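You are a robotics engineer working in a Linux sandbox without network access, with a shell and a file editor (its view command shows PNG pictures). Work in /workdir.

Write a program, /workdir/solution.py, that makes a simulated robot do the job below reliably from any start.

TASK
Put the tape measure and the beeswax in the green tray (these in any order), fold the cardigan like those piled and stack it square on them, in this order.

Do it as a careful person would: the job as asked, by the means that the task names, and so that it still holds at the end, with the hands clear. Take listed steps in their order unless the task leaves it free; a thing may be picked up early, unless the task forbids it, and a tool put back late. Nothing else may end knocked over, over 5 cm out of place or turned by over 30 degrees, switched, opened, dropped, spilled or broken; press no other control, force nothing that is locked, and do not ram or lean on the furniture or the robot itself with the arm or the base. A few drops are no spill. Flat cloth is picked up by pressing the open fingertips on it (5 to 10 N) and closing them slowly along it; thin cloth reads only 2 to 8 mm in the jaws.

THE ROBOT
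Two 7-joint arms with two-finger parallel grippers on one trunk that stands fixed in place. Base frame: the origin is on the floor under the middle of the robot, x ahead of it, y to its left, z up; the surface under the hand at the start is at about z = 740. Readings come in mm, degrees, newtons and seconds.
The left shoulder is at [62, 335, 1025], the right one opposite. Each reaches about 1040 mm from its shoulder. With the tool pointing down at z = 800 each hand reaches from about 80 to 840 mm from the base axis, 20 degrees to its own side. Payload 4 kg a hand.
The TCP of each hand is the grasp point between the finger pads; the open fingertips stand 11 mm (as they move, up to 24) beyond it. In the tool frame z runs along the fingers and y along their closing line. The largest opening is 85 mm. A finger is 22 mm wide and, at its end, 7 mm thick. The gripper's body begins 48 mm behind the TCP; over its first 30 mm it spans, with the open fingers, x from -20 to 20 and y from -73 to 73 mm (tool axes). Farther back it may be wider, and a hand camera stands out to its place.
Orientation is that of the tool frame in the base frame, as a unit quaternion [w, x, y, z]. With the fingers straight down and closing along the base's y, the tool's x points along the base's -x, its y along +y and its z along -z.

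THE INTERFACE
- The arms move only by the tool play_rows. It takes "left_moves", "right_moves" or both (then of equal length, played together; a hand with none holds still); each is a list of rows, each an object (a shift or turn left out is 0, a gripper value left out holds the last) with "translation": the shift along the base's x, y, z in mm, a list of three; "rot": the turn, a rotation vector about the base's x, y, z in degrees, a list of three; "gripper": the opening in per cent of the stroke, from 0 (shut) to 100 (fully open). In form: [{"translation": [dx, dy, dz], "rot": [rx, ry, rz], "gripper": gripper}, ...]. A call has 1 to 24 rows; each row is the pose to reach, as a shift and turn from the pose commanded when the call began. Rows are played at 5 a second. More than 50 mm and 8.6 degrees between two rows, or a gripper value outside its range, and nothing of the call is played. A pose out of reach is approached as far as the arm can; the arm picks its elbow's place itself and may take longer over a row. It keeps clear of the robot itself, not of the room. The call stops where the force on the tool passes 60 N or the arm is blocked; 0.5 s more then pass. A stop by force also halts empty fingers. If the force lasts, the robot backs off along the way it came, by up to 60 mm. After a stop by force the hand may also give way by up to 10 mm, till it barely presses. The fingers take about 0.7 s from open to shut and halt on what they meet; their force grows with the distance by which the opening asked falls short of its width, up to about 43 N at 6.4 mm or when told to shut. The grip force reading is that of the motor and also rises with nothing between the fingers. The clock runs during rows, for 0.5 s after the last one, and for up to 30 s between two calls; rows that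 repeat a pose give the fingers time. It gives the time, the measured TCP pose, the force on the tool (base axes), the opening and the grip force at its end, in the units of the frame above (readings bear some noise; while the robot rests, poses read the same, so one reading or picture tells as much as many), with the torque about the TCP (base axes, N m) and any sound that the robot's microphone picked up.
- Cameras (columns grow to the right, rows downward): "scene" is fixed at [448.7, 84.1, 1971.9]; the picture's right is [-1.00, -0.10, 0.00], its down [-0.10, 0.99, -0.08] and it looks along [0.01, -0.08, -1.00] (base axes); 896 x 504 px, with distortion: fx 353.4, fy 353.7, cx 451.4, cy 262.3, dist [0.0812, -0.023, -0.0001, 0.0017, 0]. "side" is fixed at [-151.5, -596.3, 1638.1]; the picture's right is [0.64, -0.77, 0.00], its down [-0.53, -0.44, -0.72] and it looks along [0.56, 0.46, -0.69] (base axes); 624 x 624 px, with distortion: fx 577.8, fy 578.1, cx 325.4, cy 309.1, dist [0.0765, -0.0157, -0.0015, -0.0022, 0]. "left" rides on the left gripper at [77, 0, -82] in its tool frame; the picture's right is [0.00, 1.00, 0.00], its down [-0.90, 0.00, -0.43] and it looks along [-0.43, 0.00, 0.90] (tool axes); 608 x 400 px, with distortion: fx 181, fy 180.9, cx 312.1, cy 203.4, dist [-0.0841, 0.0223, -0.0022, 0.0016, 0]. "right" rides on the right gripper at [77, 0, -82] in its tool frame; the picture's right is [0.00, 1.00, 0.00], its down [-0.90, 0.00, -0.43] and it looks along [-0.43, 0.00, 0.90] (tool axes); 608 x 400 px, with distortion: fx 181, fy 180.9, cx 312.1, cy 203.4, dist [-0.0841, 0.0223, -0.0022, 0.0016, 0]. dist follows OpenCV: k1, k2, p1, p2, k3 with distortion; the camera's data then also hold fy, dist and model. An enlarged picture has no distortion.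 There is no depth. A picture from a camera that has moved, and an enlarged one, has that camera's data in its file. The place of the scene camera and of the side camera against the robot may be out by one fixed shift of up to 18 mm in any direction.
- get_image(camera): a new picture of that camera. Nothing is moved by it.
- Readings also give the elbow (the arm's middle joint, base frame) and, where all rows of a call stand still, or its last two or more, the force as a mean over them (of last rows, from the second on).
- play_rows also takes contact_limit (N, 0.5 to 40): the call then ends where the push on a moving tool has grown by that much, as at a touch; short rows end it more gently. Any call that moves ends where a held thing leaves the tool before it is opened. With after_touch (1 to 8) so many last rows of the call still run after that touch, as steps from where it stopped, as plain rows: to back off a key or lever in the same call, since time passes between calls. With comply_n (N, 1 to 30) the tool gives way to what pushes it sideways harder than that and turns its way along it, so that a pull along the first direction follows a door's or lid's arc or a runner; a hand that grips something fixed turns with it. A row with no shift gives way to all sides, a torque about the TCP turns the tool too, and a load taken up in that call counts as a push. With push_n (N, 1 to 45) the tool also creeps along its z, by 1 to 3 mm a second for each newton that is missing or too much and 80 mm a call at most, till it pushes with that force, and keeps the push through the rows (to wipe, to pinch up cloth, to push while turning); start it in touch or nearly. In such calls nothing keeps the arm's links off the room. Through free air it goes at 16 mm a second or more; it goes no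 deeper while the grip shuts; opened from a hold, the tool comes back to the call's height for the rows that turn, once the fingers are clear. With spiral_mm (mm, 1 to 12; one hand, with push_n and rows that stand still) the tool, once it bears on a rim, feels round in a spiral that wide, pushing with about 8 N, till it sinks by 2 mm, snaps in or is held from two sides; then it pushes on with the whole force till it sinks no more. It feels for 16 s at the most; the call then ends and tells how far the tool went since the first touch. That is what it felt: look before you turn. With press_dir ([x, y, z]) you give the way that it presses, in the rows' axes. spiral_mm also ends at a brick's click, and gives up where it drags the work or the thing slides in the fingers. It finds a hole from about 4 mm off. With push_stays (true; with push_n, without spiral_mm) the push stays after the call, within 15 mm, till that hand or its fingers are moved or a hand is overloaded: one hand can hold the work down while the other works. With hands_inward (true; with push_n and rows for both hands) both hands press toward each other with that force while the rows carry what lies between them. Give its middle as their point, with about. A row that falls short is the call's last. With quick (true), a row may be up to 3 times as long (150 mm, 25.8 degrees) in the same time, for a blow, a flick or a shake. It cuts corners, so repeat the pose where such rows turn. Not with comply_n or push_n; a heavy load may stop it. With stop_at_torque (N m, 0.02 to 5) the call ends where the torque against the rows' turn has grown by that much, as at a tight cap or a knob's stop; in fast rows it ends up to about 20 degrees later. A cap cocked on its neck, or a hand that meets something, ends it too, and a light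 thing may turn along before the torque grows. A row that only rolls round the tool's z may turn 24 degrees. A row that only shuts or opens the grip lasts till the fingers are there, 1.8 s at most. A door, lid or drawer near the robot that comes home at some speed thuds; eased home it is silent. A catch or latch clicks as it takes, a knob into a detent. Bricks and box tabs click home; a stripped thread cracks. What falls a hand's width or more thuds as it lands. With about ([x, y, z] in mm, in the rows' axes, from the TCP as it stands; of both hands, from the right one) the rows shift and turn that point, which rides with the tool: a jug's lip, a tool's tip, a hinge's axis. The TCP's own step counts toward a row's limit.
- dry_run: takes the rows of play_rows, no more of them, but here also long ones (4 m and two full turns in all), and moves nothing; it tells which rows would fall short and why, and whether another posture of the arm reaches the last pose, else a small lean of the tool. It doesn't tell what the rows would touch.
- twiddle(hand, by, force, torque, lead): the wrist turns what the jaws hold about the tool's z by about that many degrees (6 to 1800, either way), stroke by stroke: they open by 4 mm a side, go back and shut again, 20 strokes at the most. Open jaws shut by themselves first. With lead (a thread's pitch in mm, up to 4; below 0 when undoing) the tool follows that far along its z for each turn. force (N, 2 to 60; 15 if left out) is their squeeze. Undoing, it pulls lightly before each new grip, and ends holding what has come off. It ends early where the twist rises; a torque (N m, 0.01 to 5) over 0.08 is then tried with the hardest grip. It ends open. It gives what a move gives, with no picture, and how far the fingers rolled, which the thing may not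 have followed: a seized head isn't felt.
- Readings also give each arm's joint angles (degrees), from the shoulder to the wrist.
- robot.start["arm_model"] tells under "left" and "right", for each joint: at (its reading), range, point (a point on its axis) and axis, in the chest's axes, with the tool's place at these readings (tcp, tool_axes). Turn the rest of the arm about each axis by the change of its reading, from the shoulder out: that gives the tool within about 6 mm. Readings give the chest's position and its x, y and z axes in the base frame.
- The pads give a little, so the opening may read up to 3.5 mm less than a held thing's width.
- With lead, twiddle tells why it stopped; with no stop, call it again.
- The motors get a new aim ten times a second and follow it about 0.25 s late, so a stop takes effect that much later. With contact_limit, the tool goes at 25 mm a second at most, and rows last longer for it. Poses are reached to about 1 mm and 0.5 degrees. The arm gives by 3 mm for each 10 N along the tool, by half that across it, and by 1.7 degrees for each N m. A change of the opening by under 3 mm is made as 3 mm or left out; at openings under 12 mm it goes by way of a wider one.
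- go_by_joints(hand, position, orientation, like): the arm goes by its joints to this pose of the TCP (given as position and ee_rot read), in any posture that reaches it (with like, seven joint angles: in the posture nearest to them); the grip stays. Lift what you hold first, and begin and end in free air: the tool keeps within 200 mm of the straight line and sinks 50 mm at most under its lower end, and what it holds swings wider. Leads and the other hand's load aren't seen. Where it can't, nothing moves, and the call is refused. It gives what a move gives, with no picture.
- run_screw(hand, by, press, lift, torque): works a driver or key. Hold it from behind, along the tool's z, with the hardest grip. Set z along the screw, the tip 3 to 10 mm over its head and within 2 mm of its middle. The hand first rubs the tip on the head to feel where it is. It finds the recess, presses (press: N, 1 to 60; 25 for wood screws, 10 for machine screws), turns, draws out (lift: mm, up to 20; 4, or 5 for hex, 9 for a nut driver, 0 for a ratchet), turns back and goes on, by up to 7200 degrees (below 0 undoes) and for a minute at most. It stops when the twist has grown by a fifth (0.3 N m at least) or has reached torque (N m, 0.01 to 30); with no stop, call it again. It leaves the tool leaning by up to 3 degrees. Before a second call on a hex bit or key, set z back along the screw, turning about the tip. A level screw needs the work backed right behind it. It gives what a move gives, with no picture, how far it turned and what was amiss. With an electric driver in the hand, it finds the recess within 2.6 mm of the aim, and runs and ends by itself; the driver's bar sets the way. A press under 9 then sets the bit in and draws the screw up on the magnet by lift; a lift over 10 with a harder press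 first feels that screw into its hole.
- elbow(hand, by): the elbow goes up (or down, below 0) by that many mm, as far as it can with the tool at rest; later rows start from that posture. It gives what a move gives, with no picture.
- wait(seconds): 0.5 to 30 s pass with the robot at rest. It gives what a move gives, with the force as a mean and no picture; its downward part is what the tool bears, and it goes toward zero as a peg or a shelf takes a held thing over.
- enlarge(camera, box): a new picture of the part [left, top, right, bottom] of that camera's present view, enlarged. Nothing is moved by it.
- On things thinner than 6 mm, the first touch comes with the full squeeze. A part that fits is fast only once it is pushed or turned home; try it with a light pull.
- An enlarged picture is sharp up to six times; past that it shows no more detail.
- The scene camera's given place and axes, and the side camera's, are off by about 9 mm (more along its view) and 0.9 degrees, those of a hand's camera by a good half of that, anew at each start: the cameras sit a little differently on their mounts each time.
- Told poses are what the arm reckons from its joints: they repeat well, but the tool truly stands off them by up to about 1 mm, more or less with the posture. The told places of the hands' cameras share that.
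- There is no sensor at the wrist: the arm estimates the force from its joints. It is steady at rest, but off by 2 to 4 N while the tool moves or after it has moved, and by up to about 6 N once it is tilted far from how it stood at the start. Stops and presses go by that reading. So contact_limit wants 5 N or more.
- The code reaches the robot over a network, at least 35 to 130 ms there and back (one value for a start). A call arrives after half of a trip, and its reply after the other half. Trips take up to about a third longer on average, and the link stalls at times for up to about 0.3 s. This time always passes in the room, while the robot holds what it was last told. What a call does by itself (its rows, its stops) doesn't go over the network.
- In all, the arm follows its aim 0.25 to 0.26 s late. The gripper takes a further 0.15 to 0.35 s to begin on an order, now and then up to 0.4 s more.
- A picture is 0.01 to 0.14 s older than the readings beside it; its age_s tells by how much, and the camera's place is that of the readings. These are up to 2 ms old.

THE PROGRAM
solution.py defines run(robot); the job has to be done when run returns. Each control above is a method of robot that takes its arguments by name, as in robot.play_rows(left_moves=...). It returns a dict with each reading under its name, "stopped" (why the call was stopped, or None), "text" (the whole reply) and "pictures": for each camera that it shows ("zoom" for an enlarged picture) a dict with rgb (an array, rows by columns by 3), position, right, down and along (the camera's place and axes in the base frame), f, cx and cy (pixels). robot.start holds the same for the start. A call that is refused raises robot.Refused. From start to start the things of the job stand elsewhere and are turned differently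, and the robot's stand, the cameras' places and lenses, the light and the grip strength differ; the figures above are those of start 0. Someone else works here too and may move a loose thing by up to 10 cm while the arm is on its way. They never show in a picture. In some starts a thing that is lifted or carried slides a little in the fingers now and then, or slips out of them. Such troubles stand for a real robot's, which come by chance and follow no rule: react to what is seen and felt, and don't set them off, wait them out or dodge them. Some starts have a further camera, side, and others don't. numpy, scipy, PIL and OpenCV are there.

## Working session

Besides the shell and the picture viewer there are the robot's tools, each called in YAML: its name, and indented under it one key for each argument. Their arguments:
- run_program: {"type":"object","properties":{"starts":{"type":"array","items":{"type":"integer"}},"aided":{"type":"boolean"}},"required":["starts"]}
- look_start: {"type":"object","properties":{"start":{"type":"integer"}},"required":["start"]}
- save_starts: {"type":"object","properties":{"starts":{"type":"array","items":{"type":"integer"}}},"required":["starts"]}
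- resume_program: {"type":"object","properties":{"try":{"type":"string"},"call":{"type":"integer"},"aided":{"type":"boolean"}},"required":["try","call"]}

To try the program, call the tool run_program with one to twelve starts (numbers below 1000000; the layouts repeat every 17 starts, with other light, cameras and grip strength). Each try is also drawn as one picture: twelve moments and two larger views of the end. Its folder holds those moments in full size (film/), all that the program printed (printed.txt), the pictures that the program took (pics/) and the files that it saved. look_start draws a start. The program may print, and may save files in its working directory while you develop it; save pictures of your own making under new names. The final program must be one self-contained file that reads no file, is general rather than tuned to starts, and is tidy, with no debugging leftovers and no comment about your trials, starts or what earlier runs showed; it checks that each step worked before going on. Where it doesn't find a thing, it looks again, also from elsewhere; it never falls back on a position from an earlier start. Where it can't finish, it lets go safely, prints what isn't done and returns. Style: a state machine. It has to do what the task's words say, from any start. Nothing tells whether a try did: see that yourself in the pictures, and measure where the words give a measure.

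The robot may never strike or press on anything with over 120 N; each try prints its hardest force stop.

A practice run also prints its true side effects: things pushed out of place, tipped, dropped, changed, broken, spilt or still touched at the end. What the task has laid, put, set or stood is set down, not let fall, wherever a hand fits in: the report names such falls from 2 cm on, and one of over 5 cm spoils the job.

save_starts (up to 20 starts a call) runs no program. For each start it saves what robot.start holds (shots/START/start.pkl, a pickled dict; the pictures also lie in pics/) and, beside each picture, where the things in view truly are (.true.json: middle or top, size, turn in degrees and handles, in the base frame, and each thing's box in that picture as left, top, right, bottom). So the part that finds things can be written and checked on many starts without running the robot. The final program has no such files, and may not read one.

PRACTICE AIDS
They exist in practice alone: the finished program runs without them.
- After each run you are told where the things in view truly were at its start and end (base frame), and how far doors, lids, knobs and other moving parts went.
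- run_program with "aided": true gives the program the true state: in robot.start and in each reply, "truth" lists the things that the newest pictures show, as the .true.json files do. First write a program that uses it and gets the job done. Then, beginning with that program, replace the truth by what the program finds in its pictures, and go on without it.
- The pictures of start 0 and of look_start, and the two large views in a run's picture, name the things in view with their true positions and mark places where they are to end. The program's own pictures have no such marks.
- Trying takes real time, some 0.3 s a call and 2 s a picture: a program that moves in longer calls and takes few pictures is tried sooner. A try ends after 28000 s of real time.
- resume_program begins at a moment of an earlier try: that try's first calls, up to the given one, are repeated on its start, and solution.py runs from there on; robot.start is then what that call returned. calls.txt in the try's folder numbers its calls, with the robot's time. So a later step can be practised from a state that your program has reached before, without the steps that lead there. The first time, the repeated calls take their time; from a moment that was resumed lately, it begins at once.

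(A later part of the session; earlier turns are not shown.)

View /workdir/tmp/m0.png

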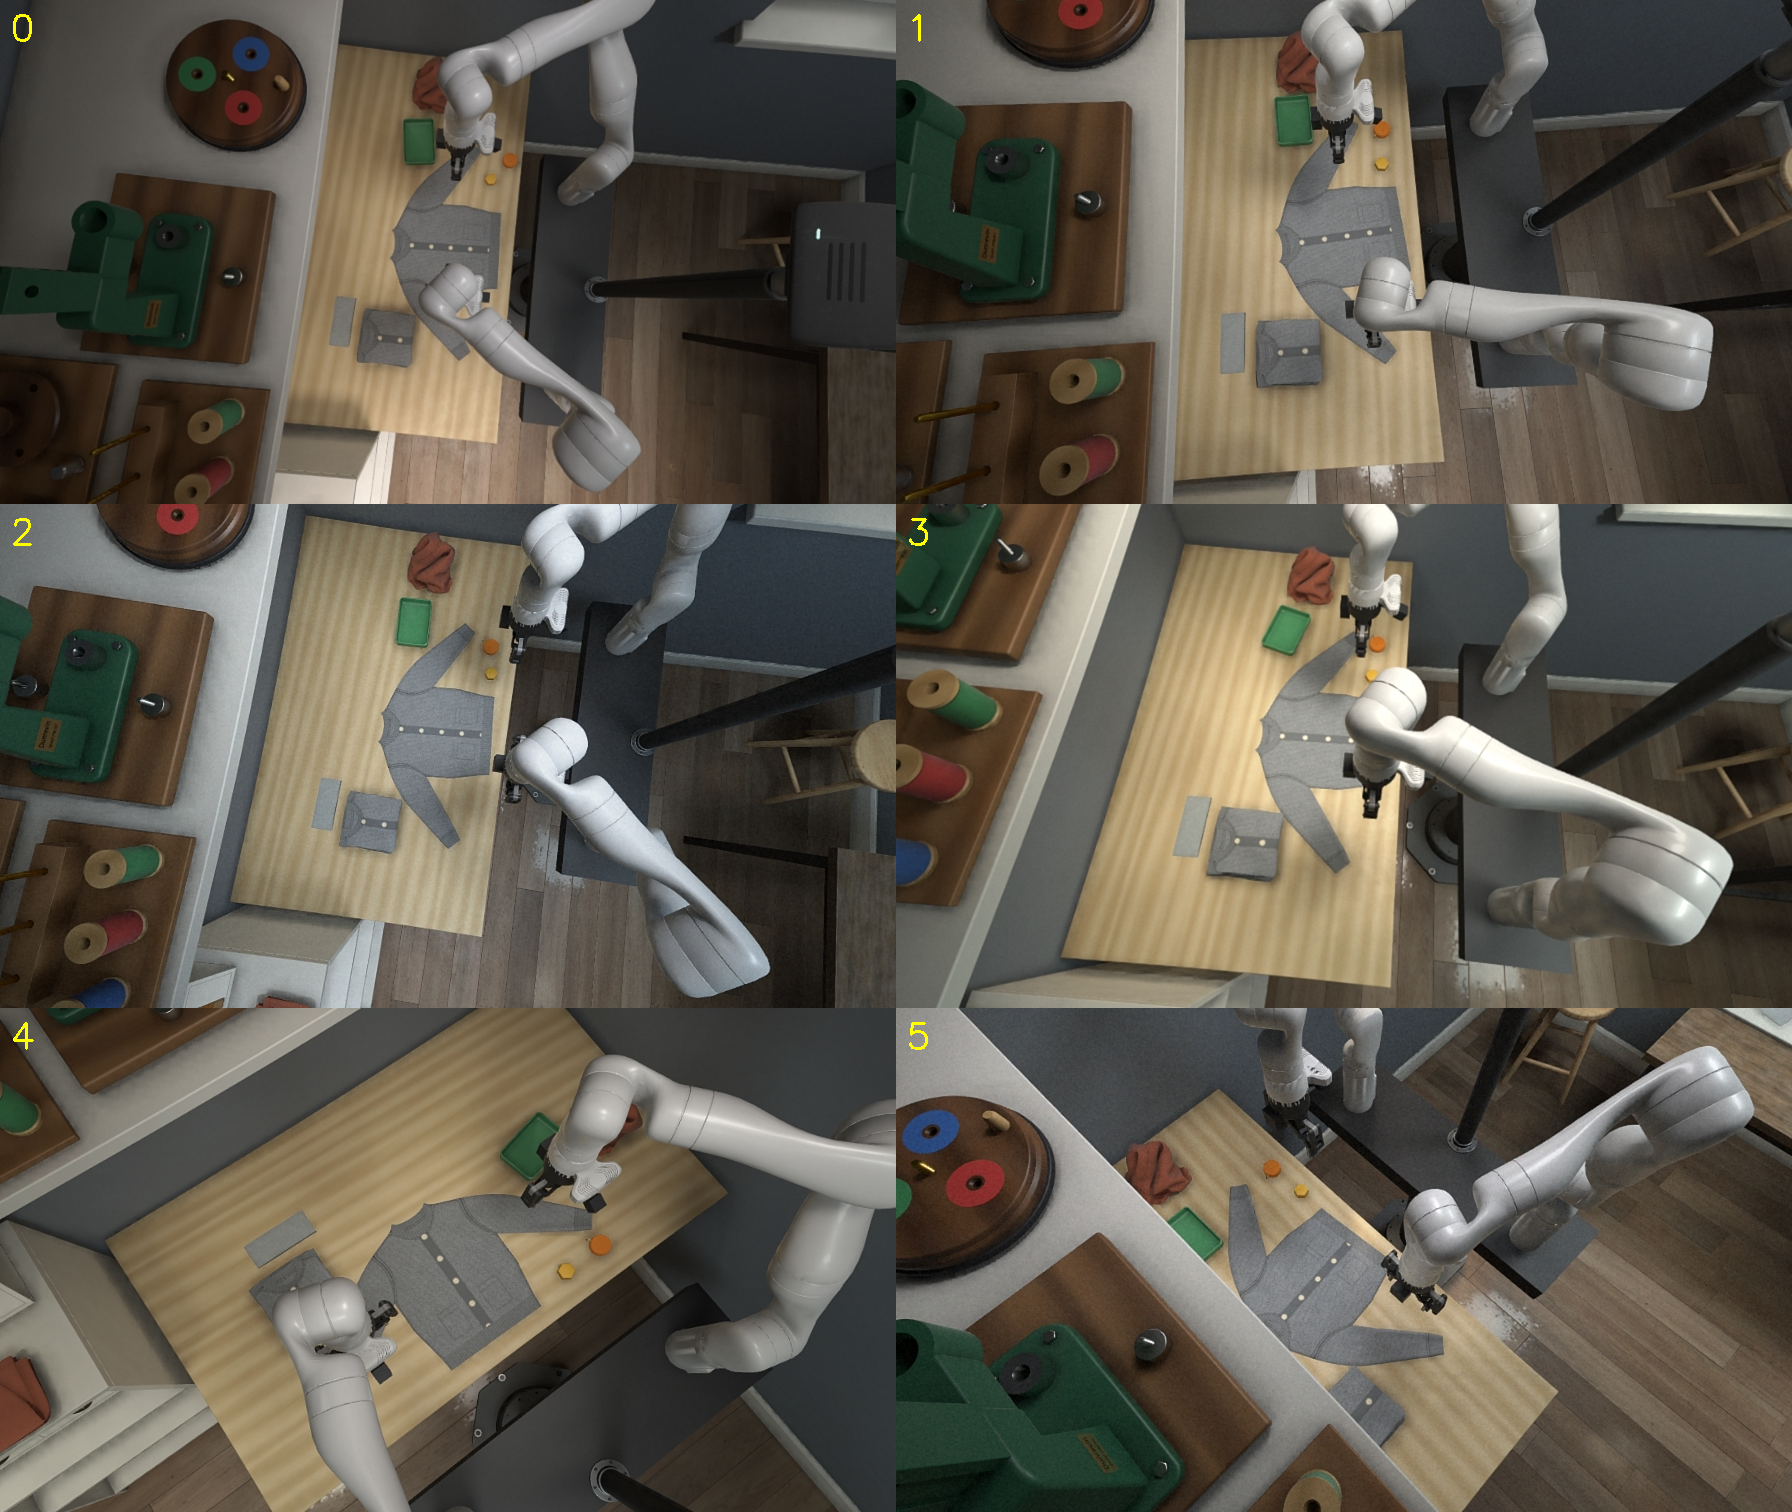

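View /workdir/tmp/m1.png

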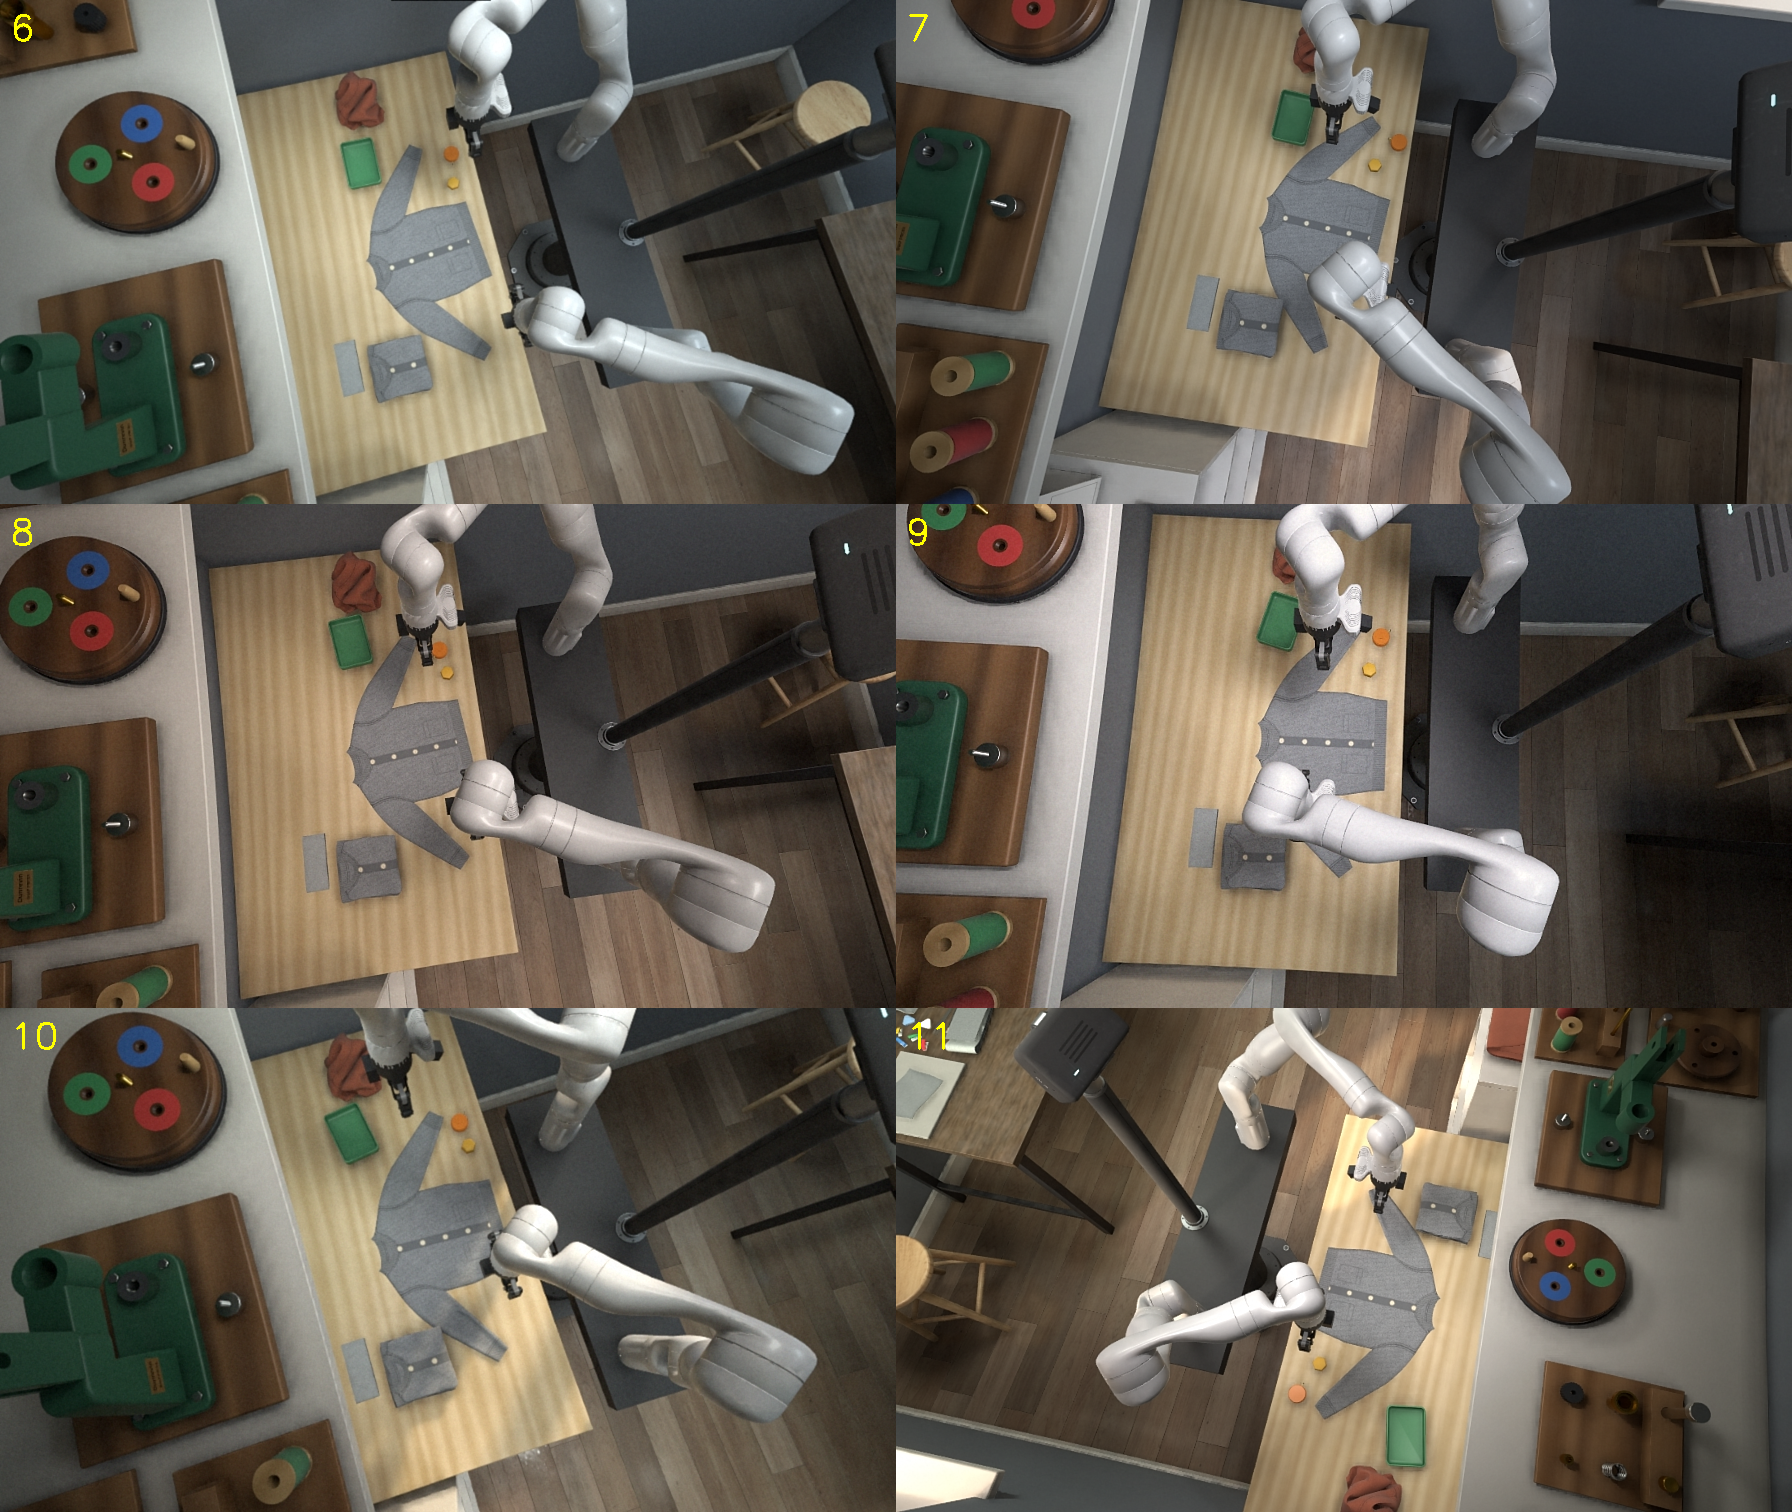

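View /workdir/tmp/m2.png

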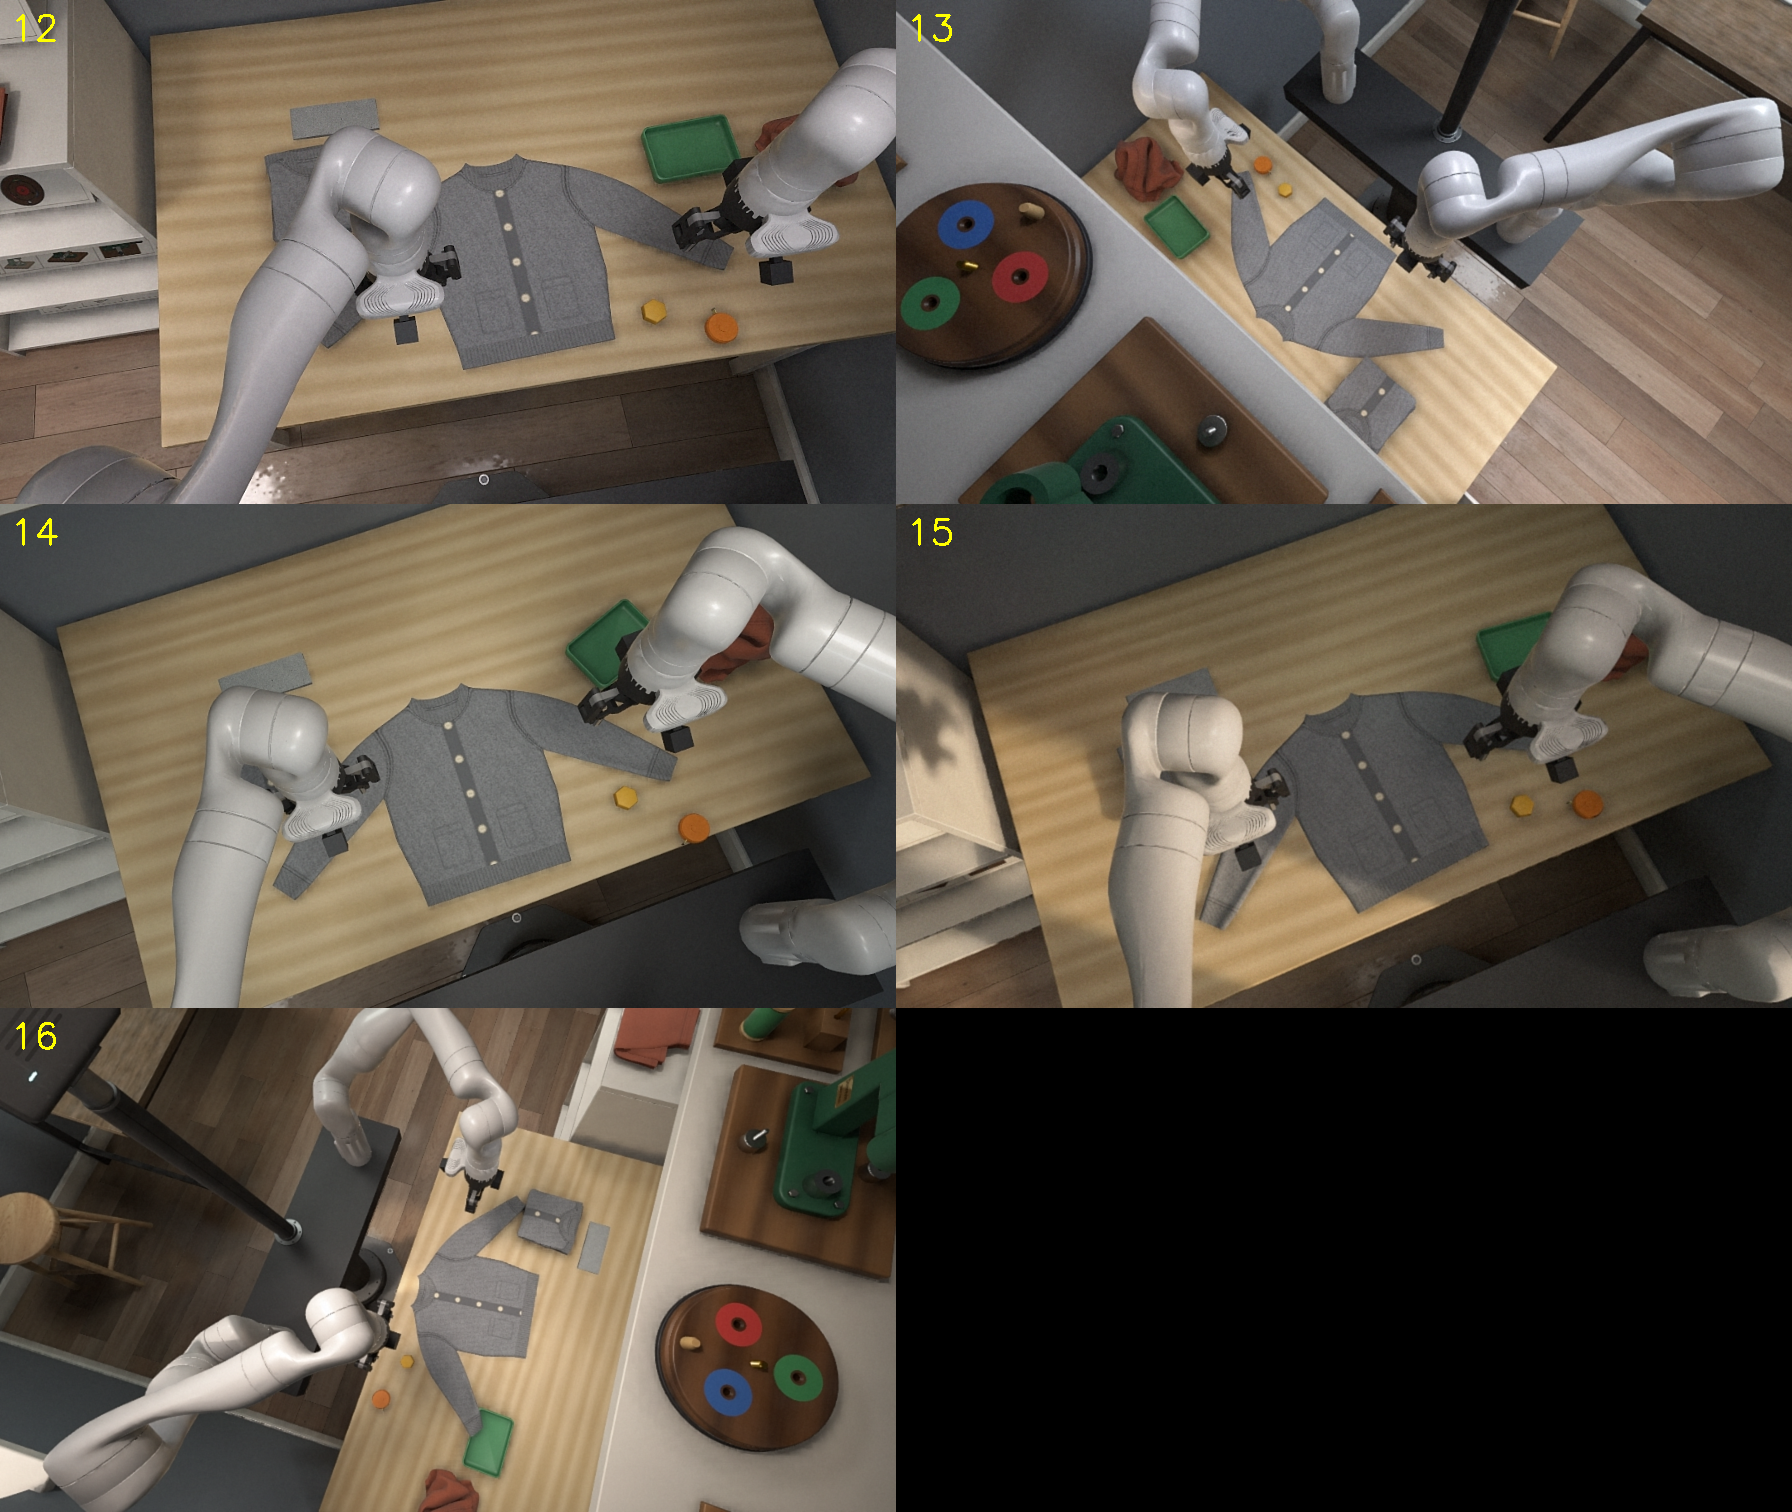

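```bash
cd /workdir; python3 -c "
import json
for s in range(17):
    T={}
    for c in ['scene','side','left','right']:
        d=json.load(open(f'shots/{s}/pics/000_{c}.true.json'))
        for t in d['things']:
            t=dict(t); t.pop('box',None)
            T[(t['name'],str(t.get('centre')))]=t
    print('---',s)
    for k,t in sorted(T.items()):
        if 'top' in t: continue
        if 'neck' in t: print('  ',t['name'],t['centre'],t['neck'],t['own_corners'],t['top_z'],t['lies_open'])
        else: print('  ',t['name'],t['centre'],t['size'],t['yaw'],t['tilt'],t['foot_top_z'])
" | sed 's/\.0//g'
```

```text
--- 0
   beeswax [345, -347, 750] [38, 44, 20] 96 0 [740, 760]
   folded cardigan [640, 234, 778] [184, 183, 26] -89 0 [766, 791]
   folded cardigan [646, 242, 753] [184, 183, 26] -91 0 [739, 767]
   green tray [611, -452, 752] [110, 160, 25] 8 0 [740, 765]
   grey cardigan [474, -90, 742] [657, -82, 742] [[357, 258, 746], [389, -447, 746], [623, -248, 741], [608, 80, 741]] 750 1
   tape measure [284, -422, 751] [52, 52, 22] 179 0 [740, 761]
--- 1
   beeswax [390, -212, 750] [38, 44, 20] 82 0 [740, 760]
   folded cardigan [690, 334, 778] [184, 183, 26] -89 0 [766, 791]
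   folded cardigan [696, 342, 753] [184, 183, 26] -91 0 [739, 767]
   green tray [655, -370, 752] [110, 160, 25] 2 0 [740, 765]
   grey cardigan [524, 10, 742] [706, 26, 742] [[392, 352, 746], [455, -351, 746], [680, -141, 741], [650, 186, 741]] 750 1
   tape measure [382, -326, 751] [52, 52, 22] 42 0 [740, 761]
--- 2
   beeswax [473, -162, 750] [38, 44, 20] 96 0 [740, 760]
   grey cardigan [624, 60, 742] [807, 72, 742] [[499, 405, 746], [547, -299, 746], [776, -95, 741], [754, 233, 741]] 750 1
   tape measure [485, -254, 751] [52, 52, 22] -30 0 [740, 761]
--- 3
   beeswax [446, -312, 750] [38, 44, 20] 94 0 [740, 760]
   green tray [734, -451, 752] [110, 160, 25] -16 0 [740, 765]
   grey cardigan [574, -90, 742] [757, -85, 742] [[463, 260, 746], [483, -446, 746], [720, -250, 741], [711, 78, 741]] 750 1
   tape measure [438, -428, 751] [52, 52, 22] -63 0 [740, 761]
--- 4
   beeswax [370, -221, 750] [38, 44, 20] 85 0 [740, 760]
   folded cardigan [690, 333, 778] [184, 183, 26] -89 0 [766, 791]
   folded cardigan [696, 341, 753] [184, 183, 26] -91 0 [739, 767]
   green tray [674, -358, 752] [110, 160, 25] 12 0 [740, 765]
   grey cardigan [524, 10, 742] [707, 8, 742] [[428, 365, 746], [418, -342, 746], [663, -156, 741], [668, 172, 741]] 750 1
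   tape measure [373, -330, 751] [52, 52, 22] 28 0 [740, 761]
--- 5
   beeswax [409, -220, 750] [38, 44, 20] 109 0 [740, 760]
   folded cardigan [740, 328, 778] [184, 183, 26] -86 0 [766, 791]
   folded cardigan [743, 338, 753] [184, 183, 26] -88 0 [739, 767]
   grey cardigan [574, 9, 742] [756, 27, 742] [[439, 351, 746], [507, -352, 746], [731, -141, 741], [699, 186, 741]] 750 1
   tape measure [419, -336, 751] [52, 52, 22] 21 0 [740, 761]
--- 6
   beeswax [479, -309, 750] [38, 44, 20] 96 0 [740, 760]
   grey cardigan [624, -90, 742] [807, -74, 742] [[493, 253, 746], [554, -451, 746], [779, -242, 741], [751, 86, 741]] 750 1
   tape measure [460, -409, 751] [52, 52, 22] 83 0 [740, 761]
--- 7
   beeswax [395, -208, 750] [38, 44, 20] 93 0 [740, 760]
   folded cardigan [690, 334, 779] [184, 183, 26] -89 0 [765, 793]
   green tray [672, -317, 752] [110, 160, 25] -4 0 [740, 765]
   grey cardigan [524, 11, 742] [707, -4, 742] [[451, 371, 746], [395, -333, 746], [652, -164, 741], [678, 163, 741]] 750 1
   orange shorts [625, -544, 782] [699, -525, 742] [[577, -517, 741], [612, -601, 741], [663, -569, 744], [662, -519, 741]] 876 0.19
   tape measure [331, -291, 751] [52, 52, 22] -13 0 [740, 761]
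--- 8
   beeswax [425, -278, 750] [38, 44, 20] 72 0 [740, 760]
   green tray [715, -420, 752] [110, 160, 25] 7 0 [740, 765]
   grey cardigan [574, -40, 742] [756, -23, 742] [[440, 302, 746], [507, -401, 746], [730, -191, 741], [699, 136, 741]] 750 1
   tape measure [439, -356, 751] [52, 52, 22] 49 0 [740, 761]
--- 9
   beeswax [348, -162, 750] [38, 44, 20] 73 0 [740, 760]
   folded cardigan [645, 391, 778] [184, 183, 26] -87 0 [766, 791]
   folded cardigan [650, 399, 753] [184, 183, 26] -90 0 [739, 767]
   green tray [617, -298, 752] [110, 160, 25] -15 0 [740, 765]
   grey cardigan [474, 60, 742] [657, 60, 742] [[372, 413, 746], [373, -293, 746], [616, -104, 741], [615, 224, 741]] 750 1Traceback (most recent call last):
  File "<string>", line 14, in <module>
    else: print('  ',t['name'],t['centre'],t['size'],t['yaw'],t['tilt'],t['foot_top_z'])
                                           ~^^^^^^^^
KeyError: 'size'
```

```bash
cd /workdir; cat > tmp/geo.py <<'EOF'
import numpy as np, cv2, pickle
def project(cam,P):
    P=np.asarray(P,float)
    d=P-np.asarray(cam['position'])
    z=d@np.asarray(cam['along']); x=d@np.asarray(cam['right'])/z; y=d@np.asarray(cam['down'])/z
    if 'dist' in cam and cam['dist'] is not None:
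        k1,k2,p1,p2,k3=cam['dist']
        r2=x*x+y*y
        s=1+k1*r2+k2*r2*r2+k3*r2**3
        x,y=x*s+2*p1*x*y+p2*(r2+2*x*x), y*s+p1*(r2+2*y*y)+2*p2*x*y
    return np.stack([cam['cx']+cam['f']*x,cam['cy']+cam.get('fy',cam['f'])*y],-1)
def ortho(cam,z=741,xr=(150,900),yr=(-750,600),res=1.0):
    xs=np.arange(xr[1],xr[0],-res); ys=np.arange(yr[1],yr[0],-res)
    X,Y=np.meshgrid(xs,ys,indexing='ij')
    uv=project(cam,np.stack([X,Y,np.full_like(X,z)],-1)).astype(np.float32)
    return cv2.remap(np.ascontiguousarray(cam['rgb'][:,:,::-1]),uv[...,0],uv[...,1],cv2.INTER_CUBIC)
EOF
python3 -c "
import sys; sys.path.insert(0,'tmp')
from geo import *
a=[]
for s,c in [(6,'scene'),(16,'scene')]:
    d=pickle.load(open(f'shots/{s}/start.pkl','rb'))
    a.append(ortho(d['pictures'][c]))
cv2.imwrite('tmp/a.png',np.vstack(a))
d=pickle.load(open(f'shots/16/start.pkl','rb'))
a=[]
for s in [4,5,13,16]:
    d=pickle.load(open(f'shots/{s}/start.pkl','rb'))
    a.append(d['pictures']['side']['rgb'][:,:,::-1])
cv2.imwrite('tmp/b.png',np.vstack([np.hstack(a[:2]),np.hstack(a[2:])]))
"
```

```text
(no output)
```

```bash
cd /workdir; python3 -c "
import json
for s in range(9,17):
    T={}
    for c in ['scene','side','left','right']:
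        d=json.load(open(f'shots/{s}/pics/000_{c}.true.json'))
        for t in d['things']:
            t=dict(t); t.pop('box',None)
            T[(t['name'],str(t.get('centre')))]=t
    print('---',s)
    for k,t in sorted(T.items()):
        if 'top' in t: continue
        if 'neck' in t: print('  ',t['name'],t['centre'],t['neck'],t['own_corners'],t['top_z'],t['lies_open'])
        elif 'size' in t: print('  ',t['name'],t['centre'],t['size'],t['yaw'],t['tilt'],t['foot_top_z'])
        else: print(t)
" | sed 's/\.0//g'
```

```text
--- 9
   beeswax [348, -162, 750] [38, 44, 20] 73 0 [740, 760]
   folded cardigan [645, 391, 778] [184, 183, 26] -87 0 [766, 791]
   folded cardigan [650, 399, 753] [184, 183, 26] -90 0 [739, 767]
   green tray [617, -298, 752] [110, 160, 25] -15 0 [740, 765]
   grey cardigan [474, 60, 742] [657, 60, 742] [[372, 413, 746], [373, -293, 746], [616, -104, 741], [615, 224, 741]] 750 1
{'name': 'small neck band', 'centre': [800, 347, 742], 'corners': [[768, 433, 741], [765, 268, 741], [834, 268, 742], [834, 433, 741]], 'top_z': 743, 'own_corners': [[765, 268, 741], [831, 267, 741], [834, 268, 742], [768, 268, 743]], 'lies_open': 0.56}
   tape measure [318, -263, 751] [52, 52, 22] -141 0 [740, 761]
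--- 10
   beeswax [313, -378, 750] [38, 44, 20] 88 0 [740, 760]
   folded cardigan [640, 184, 778] [184, 183, 26] -89 0 [766, 791]
   folded cardigan [646, 192, 753] [184, 183, 26] -91 0 [739, 767]
   green tray [632, -516, 752] [110, 160, 25] 9 0 [740, 765]
   grey cardigan [474, -140, 742] [657, -148, 742] [[389, 217, 746], [357, -488, 746], [608, -310, 741], [623, 18, 741]] 750 1
   tape measure [316, -454, 751] [52, 52, 22] -130 0 [740, 761]
--- 11
   beeswax [453, -372, 750] [38, 44, 20] 89 0 [740, 760]
   folded cardigan [740, 184, 778] [184, 183, 26] -89 0 [766, 791]
   folded cardigan [746, 192, 753] [184, 183, 26] -91 0 [739, 767]
   grey cardigan [574, -140, 742] [757, -143, 742] [[478, 215, 746], [467, -491, 746], [713, -306, 741], [718, 22, 741]] 750 1
   tape measure [409, -470, 751] [52, 52, 22] 73 0 [740, 761]
--- 12
   beeswax [432, -306, 750] [38, 44, 20] 85 0 [740, 760]
   folded cardigan [743, 240, 778] [184, 183, 26] -87 0 [766, 791]
   green tray [725, -448, 752] [110, 160, 25] 2 0 [740, 765]
   grey cardigan [574, -90, 742] [757, -82, 742] [[458, 258, 746], [489, -447, 746], [723, -248, 741], [708, 80, 741]] 750 1
   tape measure [386, -411, 751] [52, 52, 22] 7 0 [740, 761]
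--- 13
   beeswax [405, -225, 750] [38, 44, 20] 77 0 [740, 760]
   folded cardigan [690, 334, 778] [184, 183, 26] -89 0 [766, 791]
   green tray [684, -369, 752] [110, 160, 25] -6 0 [740, 765]
   grey cardigan [524, 10, 742] [707, 15, 742] [[414, 360, 746], [432, -346, 746], [670, -151, 741], [661, 178, 741]] 750 1
   orange shorts [625, -544, 782] [699, -525, 742] [[577, -517, 741], [612, -601, 741], [663, -569, 744], [662, -519, 741]] 876 0.19
   tape measure [392, -325, 751] [52, 52, 22] 84 0 [740, 761]
--- 14
   beeswax [354, -199, 750] [38, 44, 20] 79 0 [740, 760]
   folded cardigan [640, 383, 778] [184, 183, 26] -89 0 [766, 791]
   folded cardigan [646, 391, 753] [184, 183, 26] -91 0 [739, 767]
   green tray [635, -297, 752] [110, 160, 25] 20 0 [740, 765]
   grey cardigan [474, 60, 742] [657, 51, 742] [[390, 418, 746], [356, -287, 746], [607, -111, 741], [623, 218, 741]] 750 1
   tape measure [262, -289, 751] [52, 52, 22] 122 0 [740, 761]
--- 15
   beeswax [394, -223, 750] [38, 44, 20] 106 0 [740, 760]
   folded cardigan [690, 334, 778] [184, 183, 26] -89 0 [766, 791]
   folded cardigan [696, 342, 753] [184, 183, 26] -91 0 [739, 767]
   grey cardigan [524, 10, 742] [707, 25, 742] [[394, 353, 746], [452, -351, 746], [678, -142, 741], [651, 185, 741]] 750 1
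   tape measure [351, -333, 751] [52, 52, 22] 62 0 [740, 761]
--- 16
   beeswax [444, -271, 750] [38, 44, 20] 108 0 [740, 760]
   folded cardigan [740, 283, 778] [184, 183, 26] -89 0 [766, 791]
   folded cardigan [746, 291, 753] [184, 183, 26] -91 0 [739, 767]
   grey cardigan [588, -39, 743] [406, -58, 742] [[711, -375, 750], [653, 320, 745], [431, 110, 741], [464, -217, 741]] 772 1
   tape measure [406, -394, 751] [52, 52, 22] -60 0 [740, 761]
```

View /workdir/tmp/a.png

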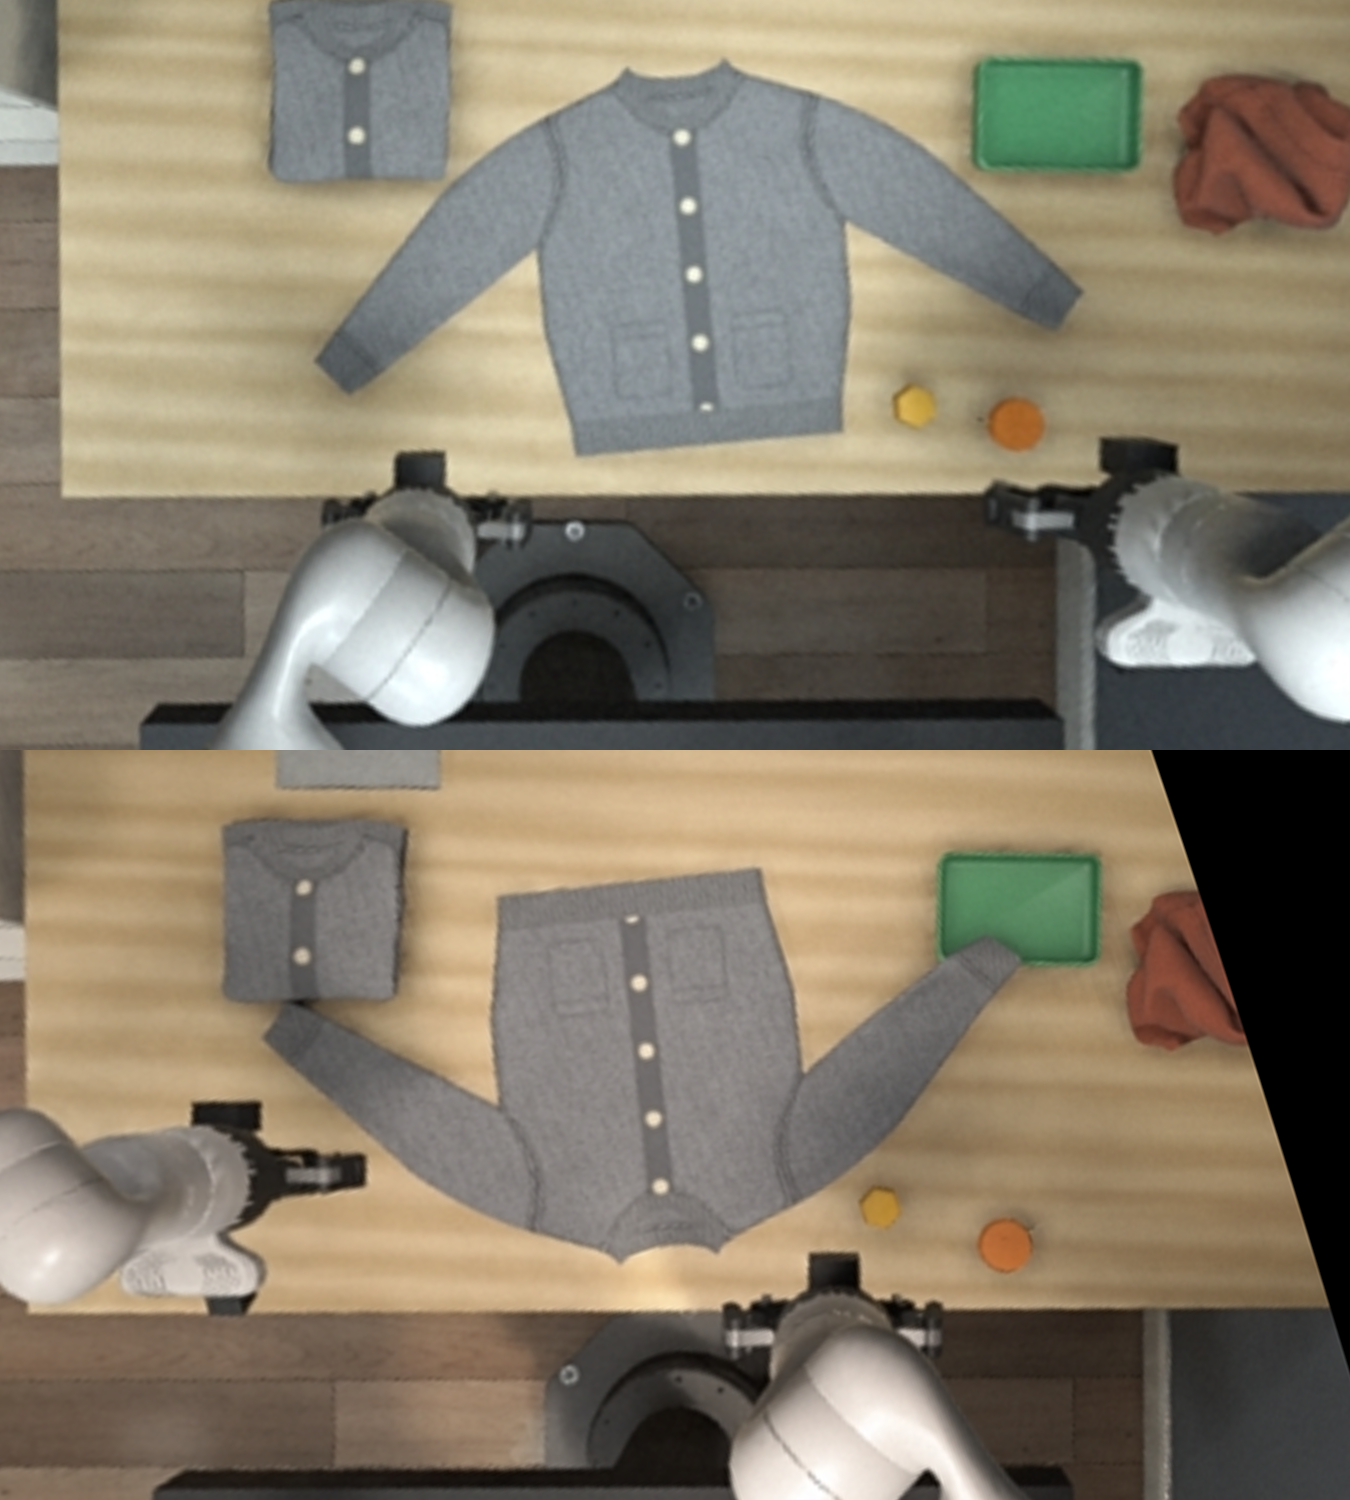

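View /workdir/tmp/b.png

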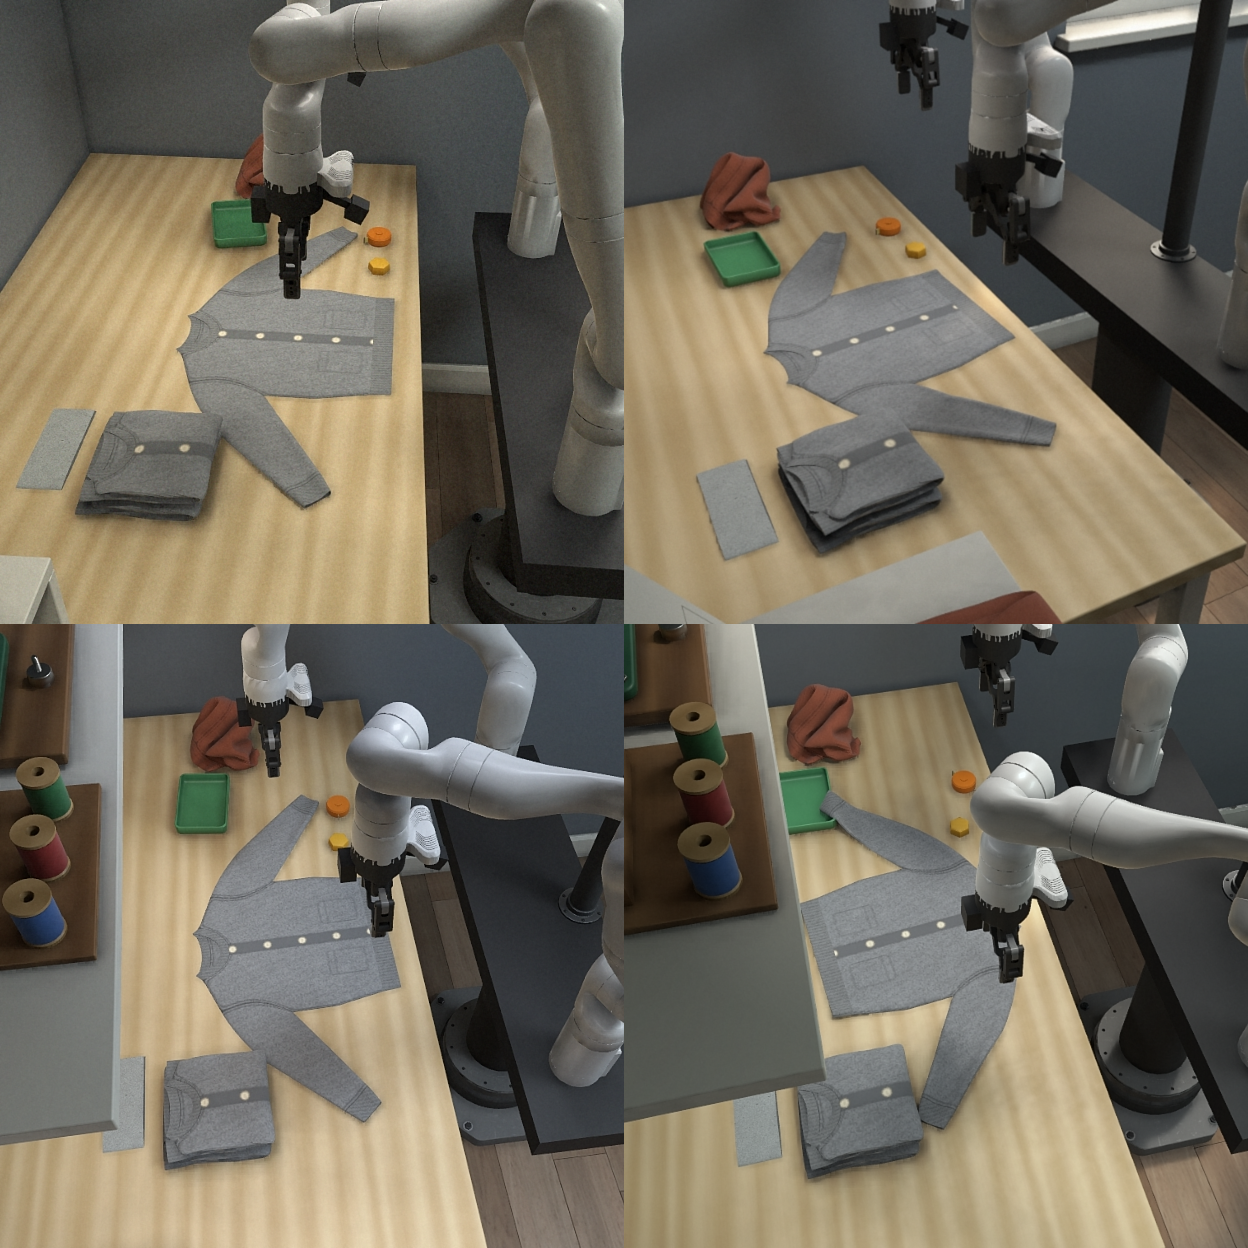

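```bash
cd /workdir; cat >> tmp/geo.py <<'EOF'
def ray(cam,uv):
    K=np.array([[cam['f'],0,cam['cx']],[0,cam.get('fy',cam['f']),cam['cy']],[0,0,1]])
    p=cv2.undistortPoints(np.array(uv,float).reshape(-1,1,2),K,np.array(cam.get('dist',[0,0,0,0,0]),float)).reshape(-1,2)
    d=np.asarray(cam['along'])+p[:,:1]*np.asarray(cam['right'])+p[:,1:]*np.asarray(cam['down'])
    return d/np.linalg.norm(d,axis=1,keepdims=True)
def onplane(cam,uv,z):
    d=ray(cam,uv); o=np.asarray(cam['position'])
    return o+d*((z-o[2])/d[:,2])[:,None]
def load(s): return pickle.load(open(f'/workdir/shots/{s}/start.pkl','rb'))
EOF
python3 -c "
import sys; sys.path.insert(0,'tmp')
from geo import *
np.set_printoptions(precision=0,suppress=True)
d=load(16)['pictures']
print(d['side']['position'],d['scene']['position'])
for z in range(1200,1600,25):
    print(z,onplane(d['side'],[[745-624,10],[822-624,1075-624]],z)[:,:2].ravel(),onplane(d['scene'],[[702,10],[600,500]],z)[:,:2].ravel())
print('table',onplane(d['side'],[[958-624,683-624],[1150-624,1240-624]],740))
d=load(4)['pictures']
print('table4',onplane(d['scene'],[[106,1241-1008],[727,1192-1008],[567,1010-1008]],740))
d=load(2)['pictures']
print('table2',onplane(d['scene'],[[305,517-504],[232,901-504],[481,936-504],[525,545-504]],740))
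"
```

```text
[ 729.  862. 2002.] [ 561. -203. 1941.]
1200 [ 785. -339.  773.  450.] [ 857.  636.  882. -374.]
1225 [ 784. -302.  771.  462.] [ 847.  607.  871. -368.]
1250 [ 782. -264.  770.  475.] [ 837.  579.  860. -362.]
1275 [ 780. -227.  769.  488.] [ 827.  551.  849. -357.]
1300 [ 778. -189.  767.  501.] [ 817.  523.  838. -351.]
1325 [ 777. -152.  766.  514.] [ 807.  494.  827. -345.]
1350 [ 775. -114.  765.  527.] [ 797.  466.  817. -339.]
1375 [773. -77. 763. 540.] [ 787.  438.  806. -334.]
1400 [771. -39. 762. 552.] [ 777.  409.  795. -328.]
1425 [769.  -2. 760. 565.] [ 767.  381.  784. -322.]
1450 [768.  35. 759. 578.] [ 757.  353.  773. -316.]
1475 [766.  73. 758. 591.] [ 747.  325.  763. -310.]
1500 [764. 110. 756. 604.] [ 737.  296.  752. -305.]
1525 [762. 148. 755. 617.] [ 727.  268.  741. -299.]
1550 [761. 185. 754. 630.] [ 717.  240.  730. -293.]
1575 [759. 223. 752. 642.] [ 707.  212.  719. -287.]
table [[ 344. -733.  740.]
 [ 362.  583.  740.]]
table4 [[1081.  673.  740.]
 [ 291. -629.  740.]
 [ 924. -626.  740.]]
table2 [[1210. -613.  740.]
 [1195.  703.  740.]
 [ 398.  698.  740.]
 [ 433. -633.  740.]]
```

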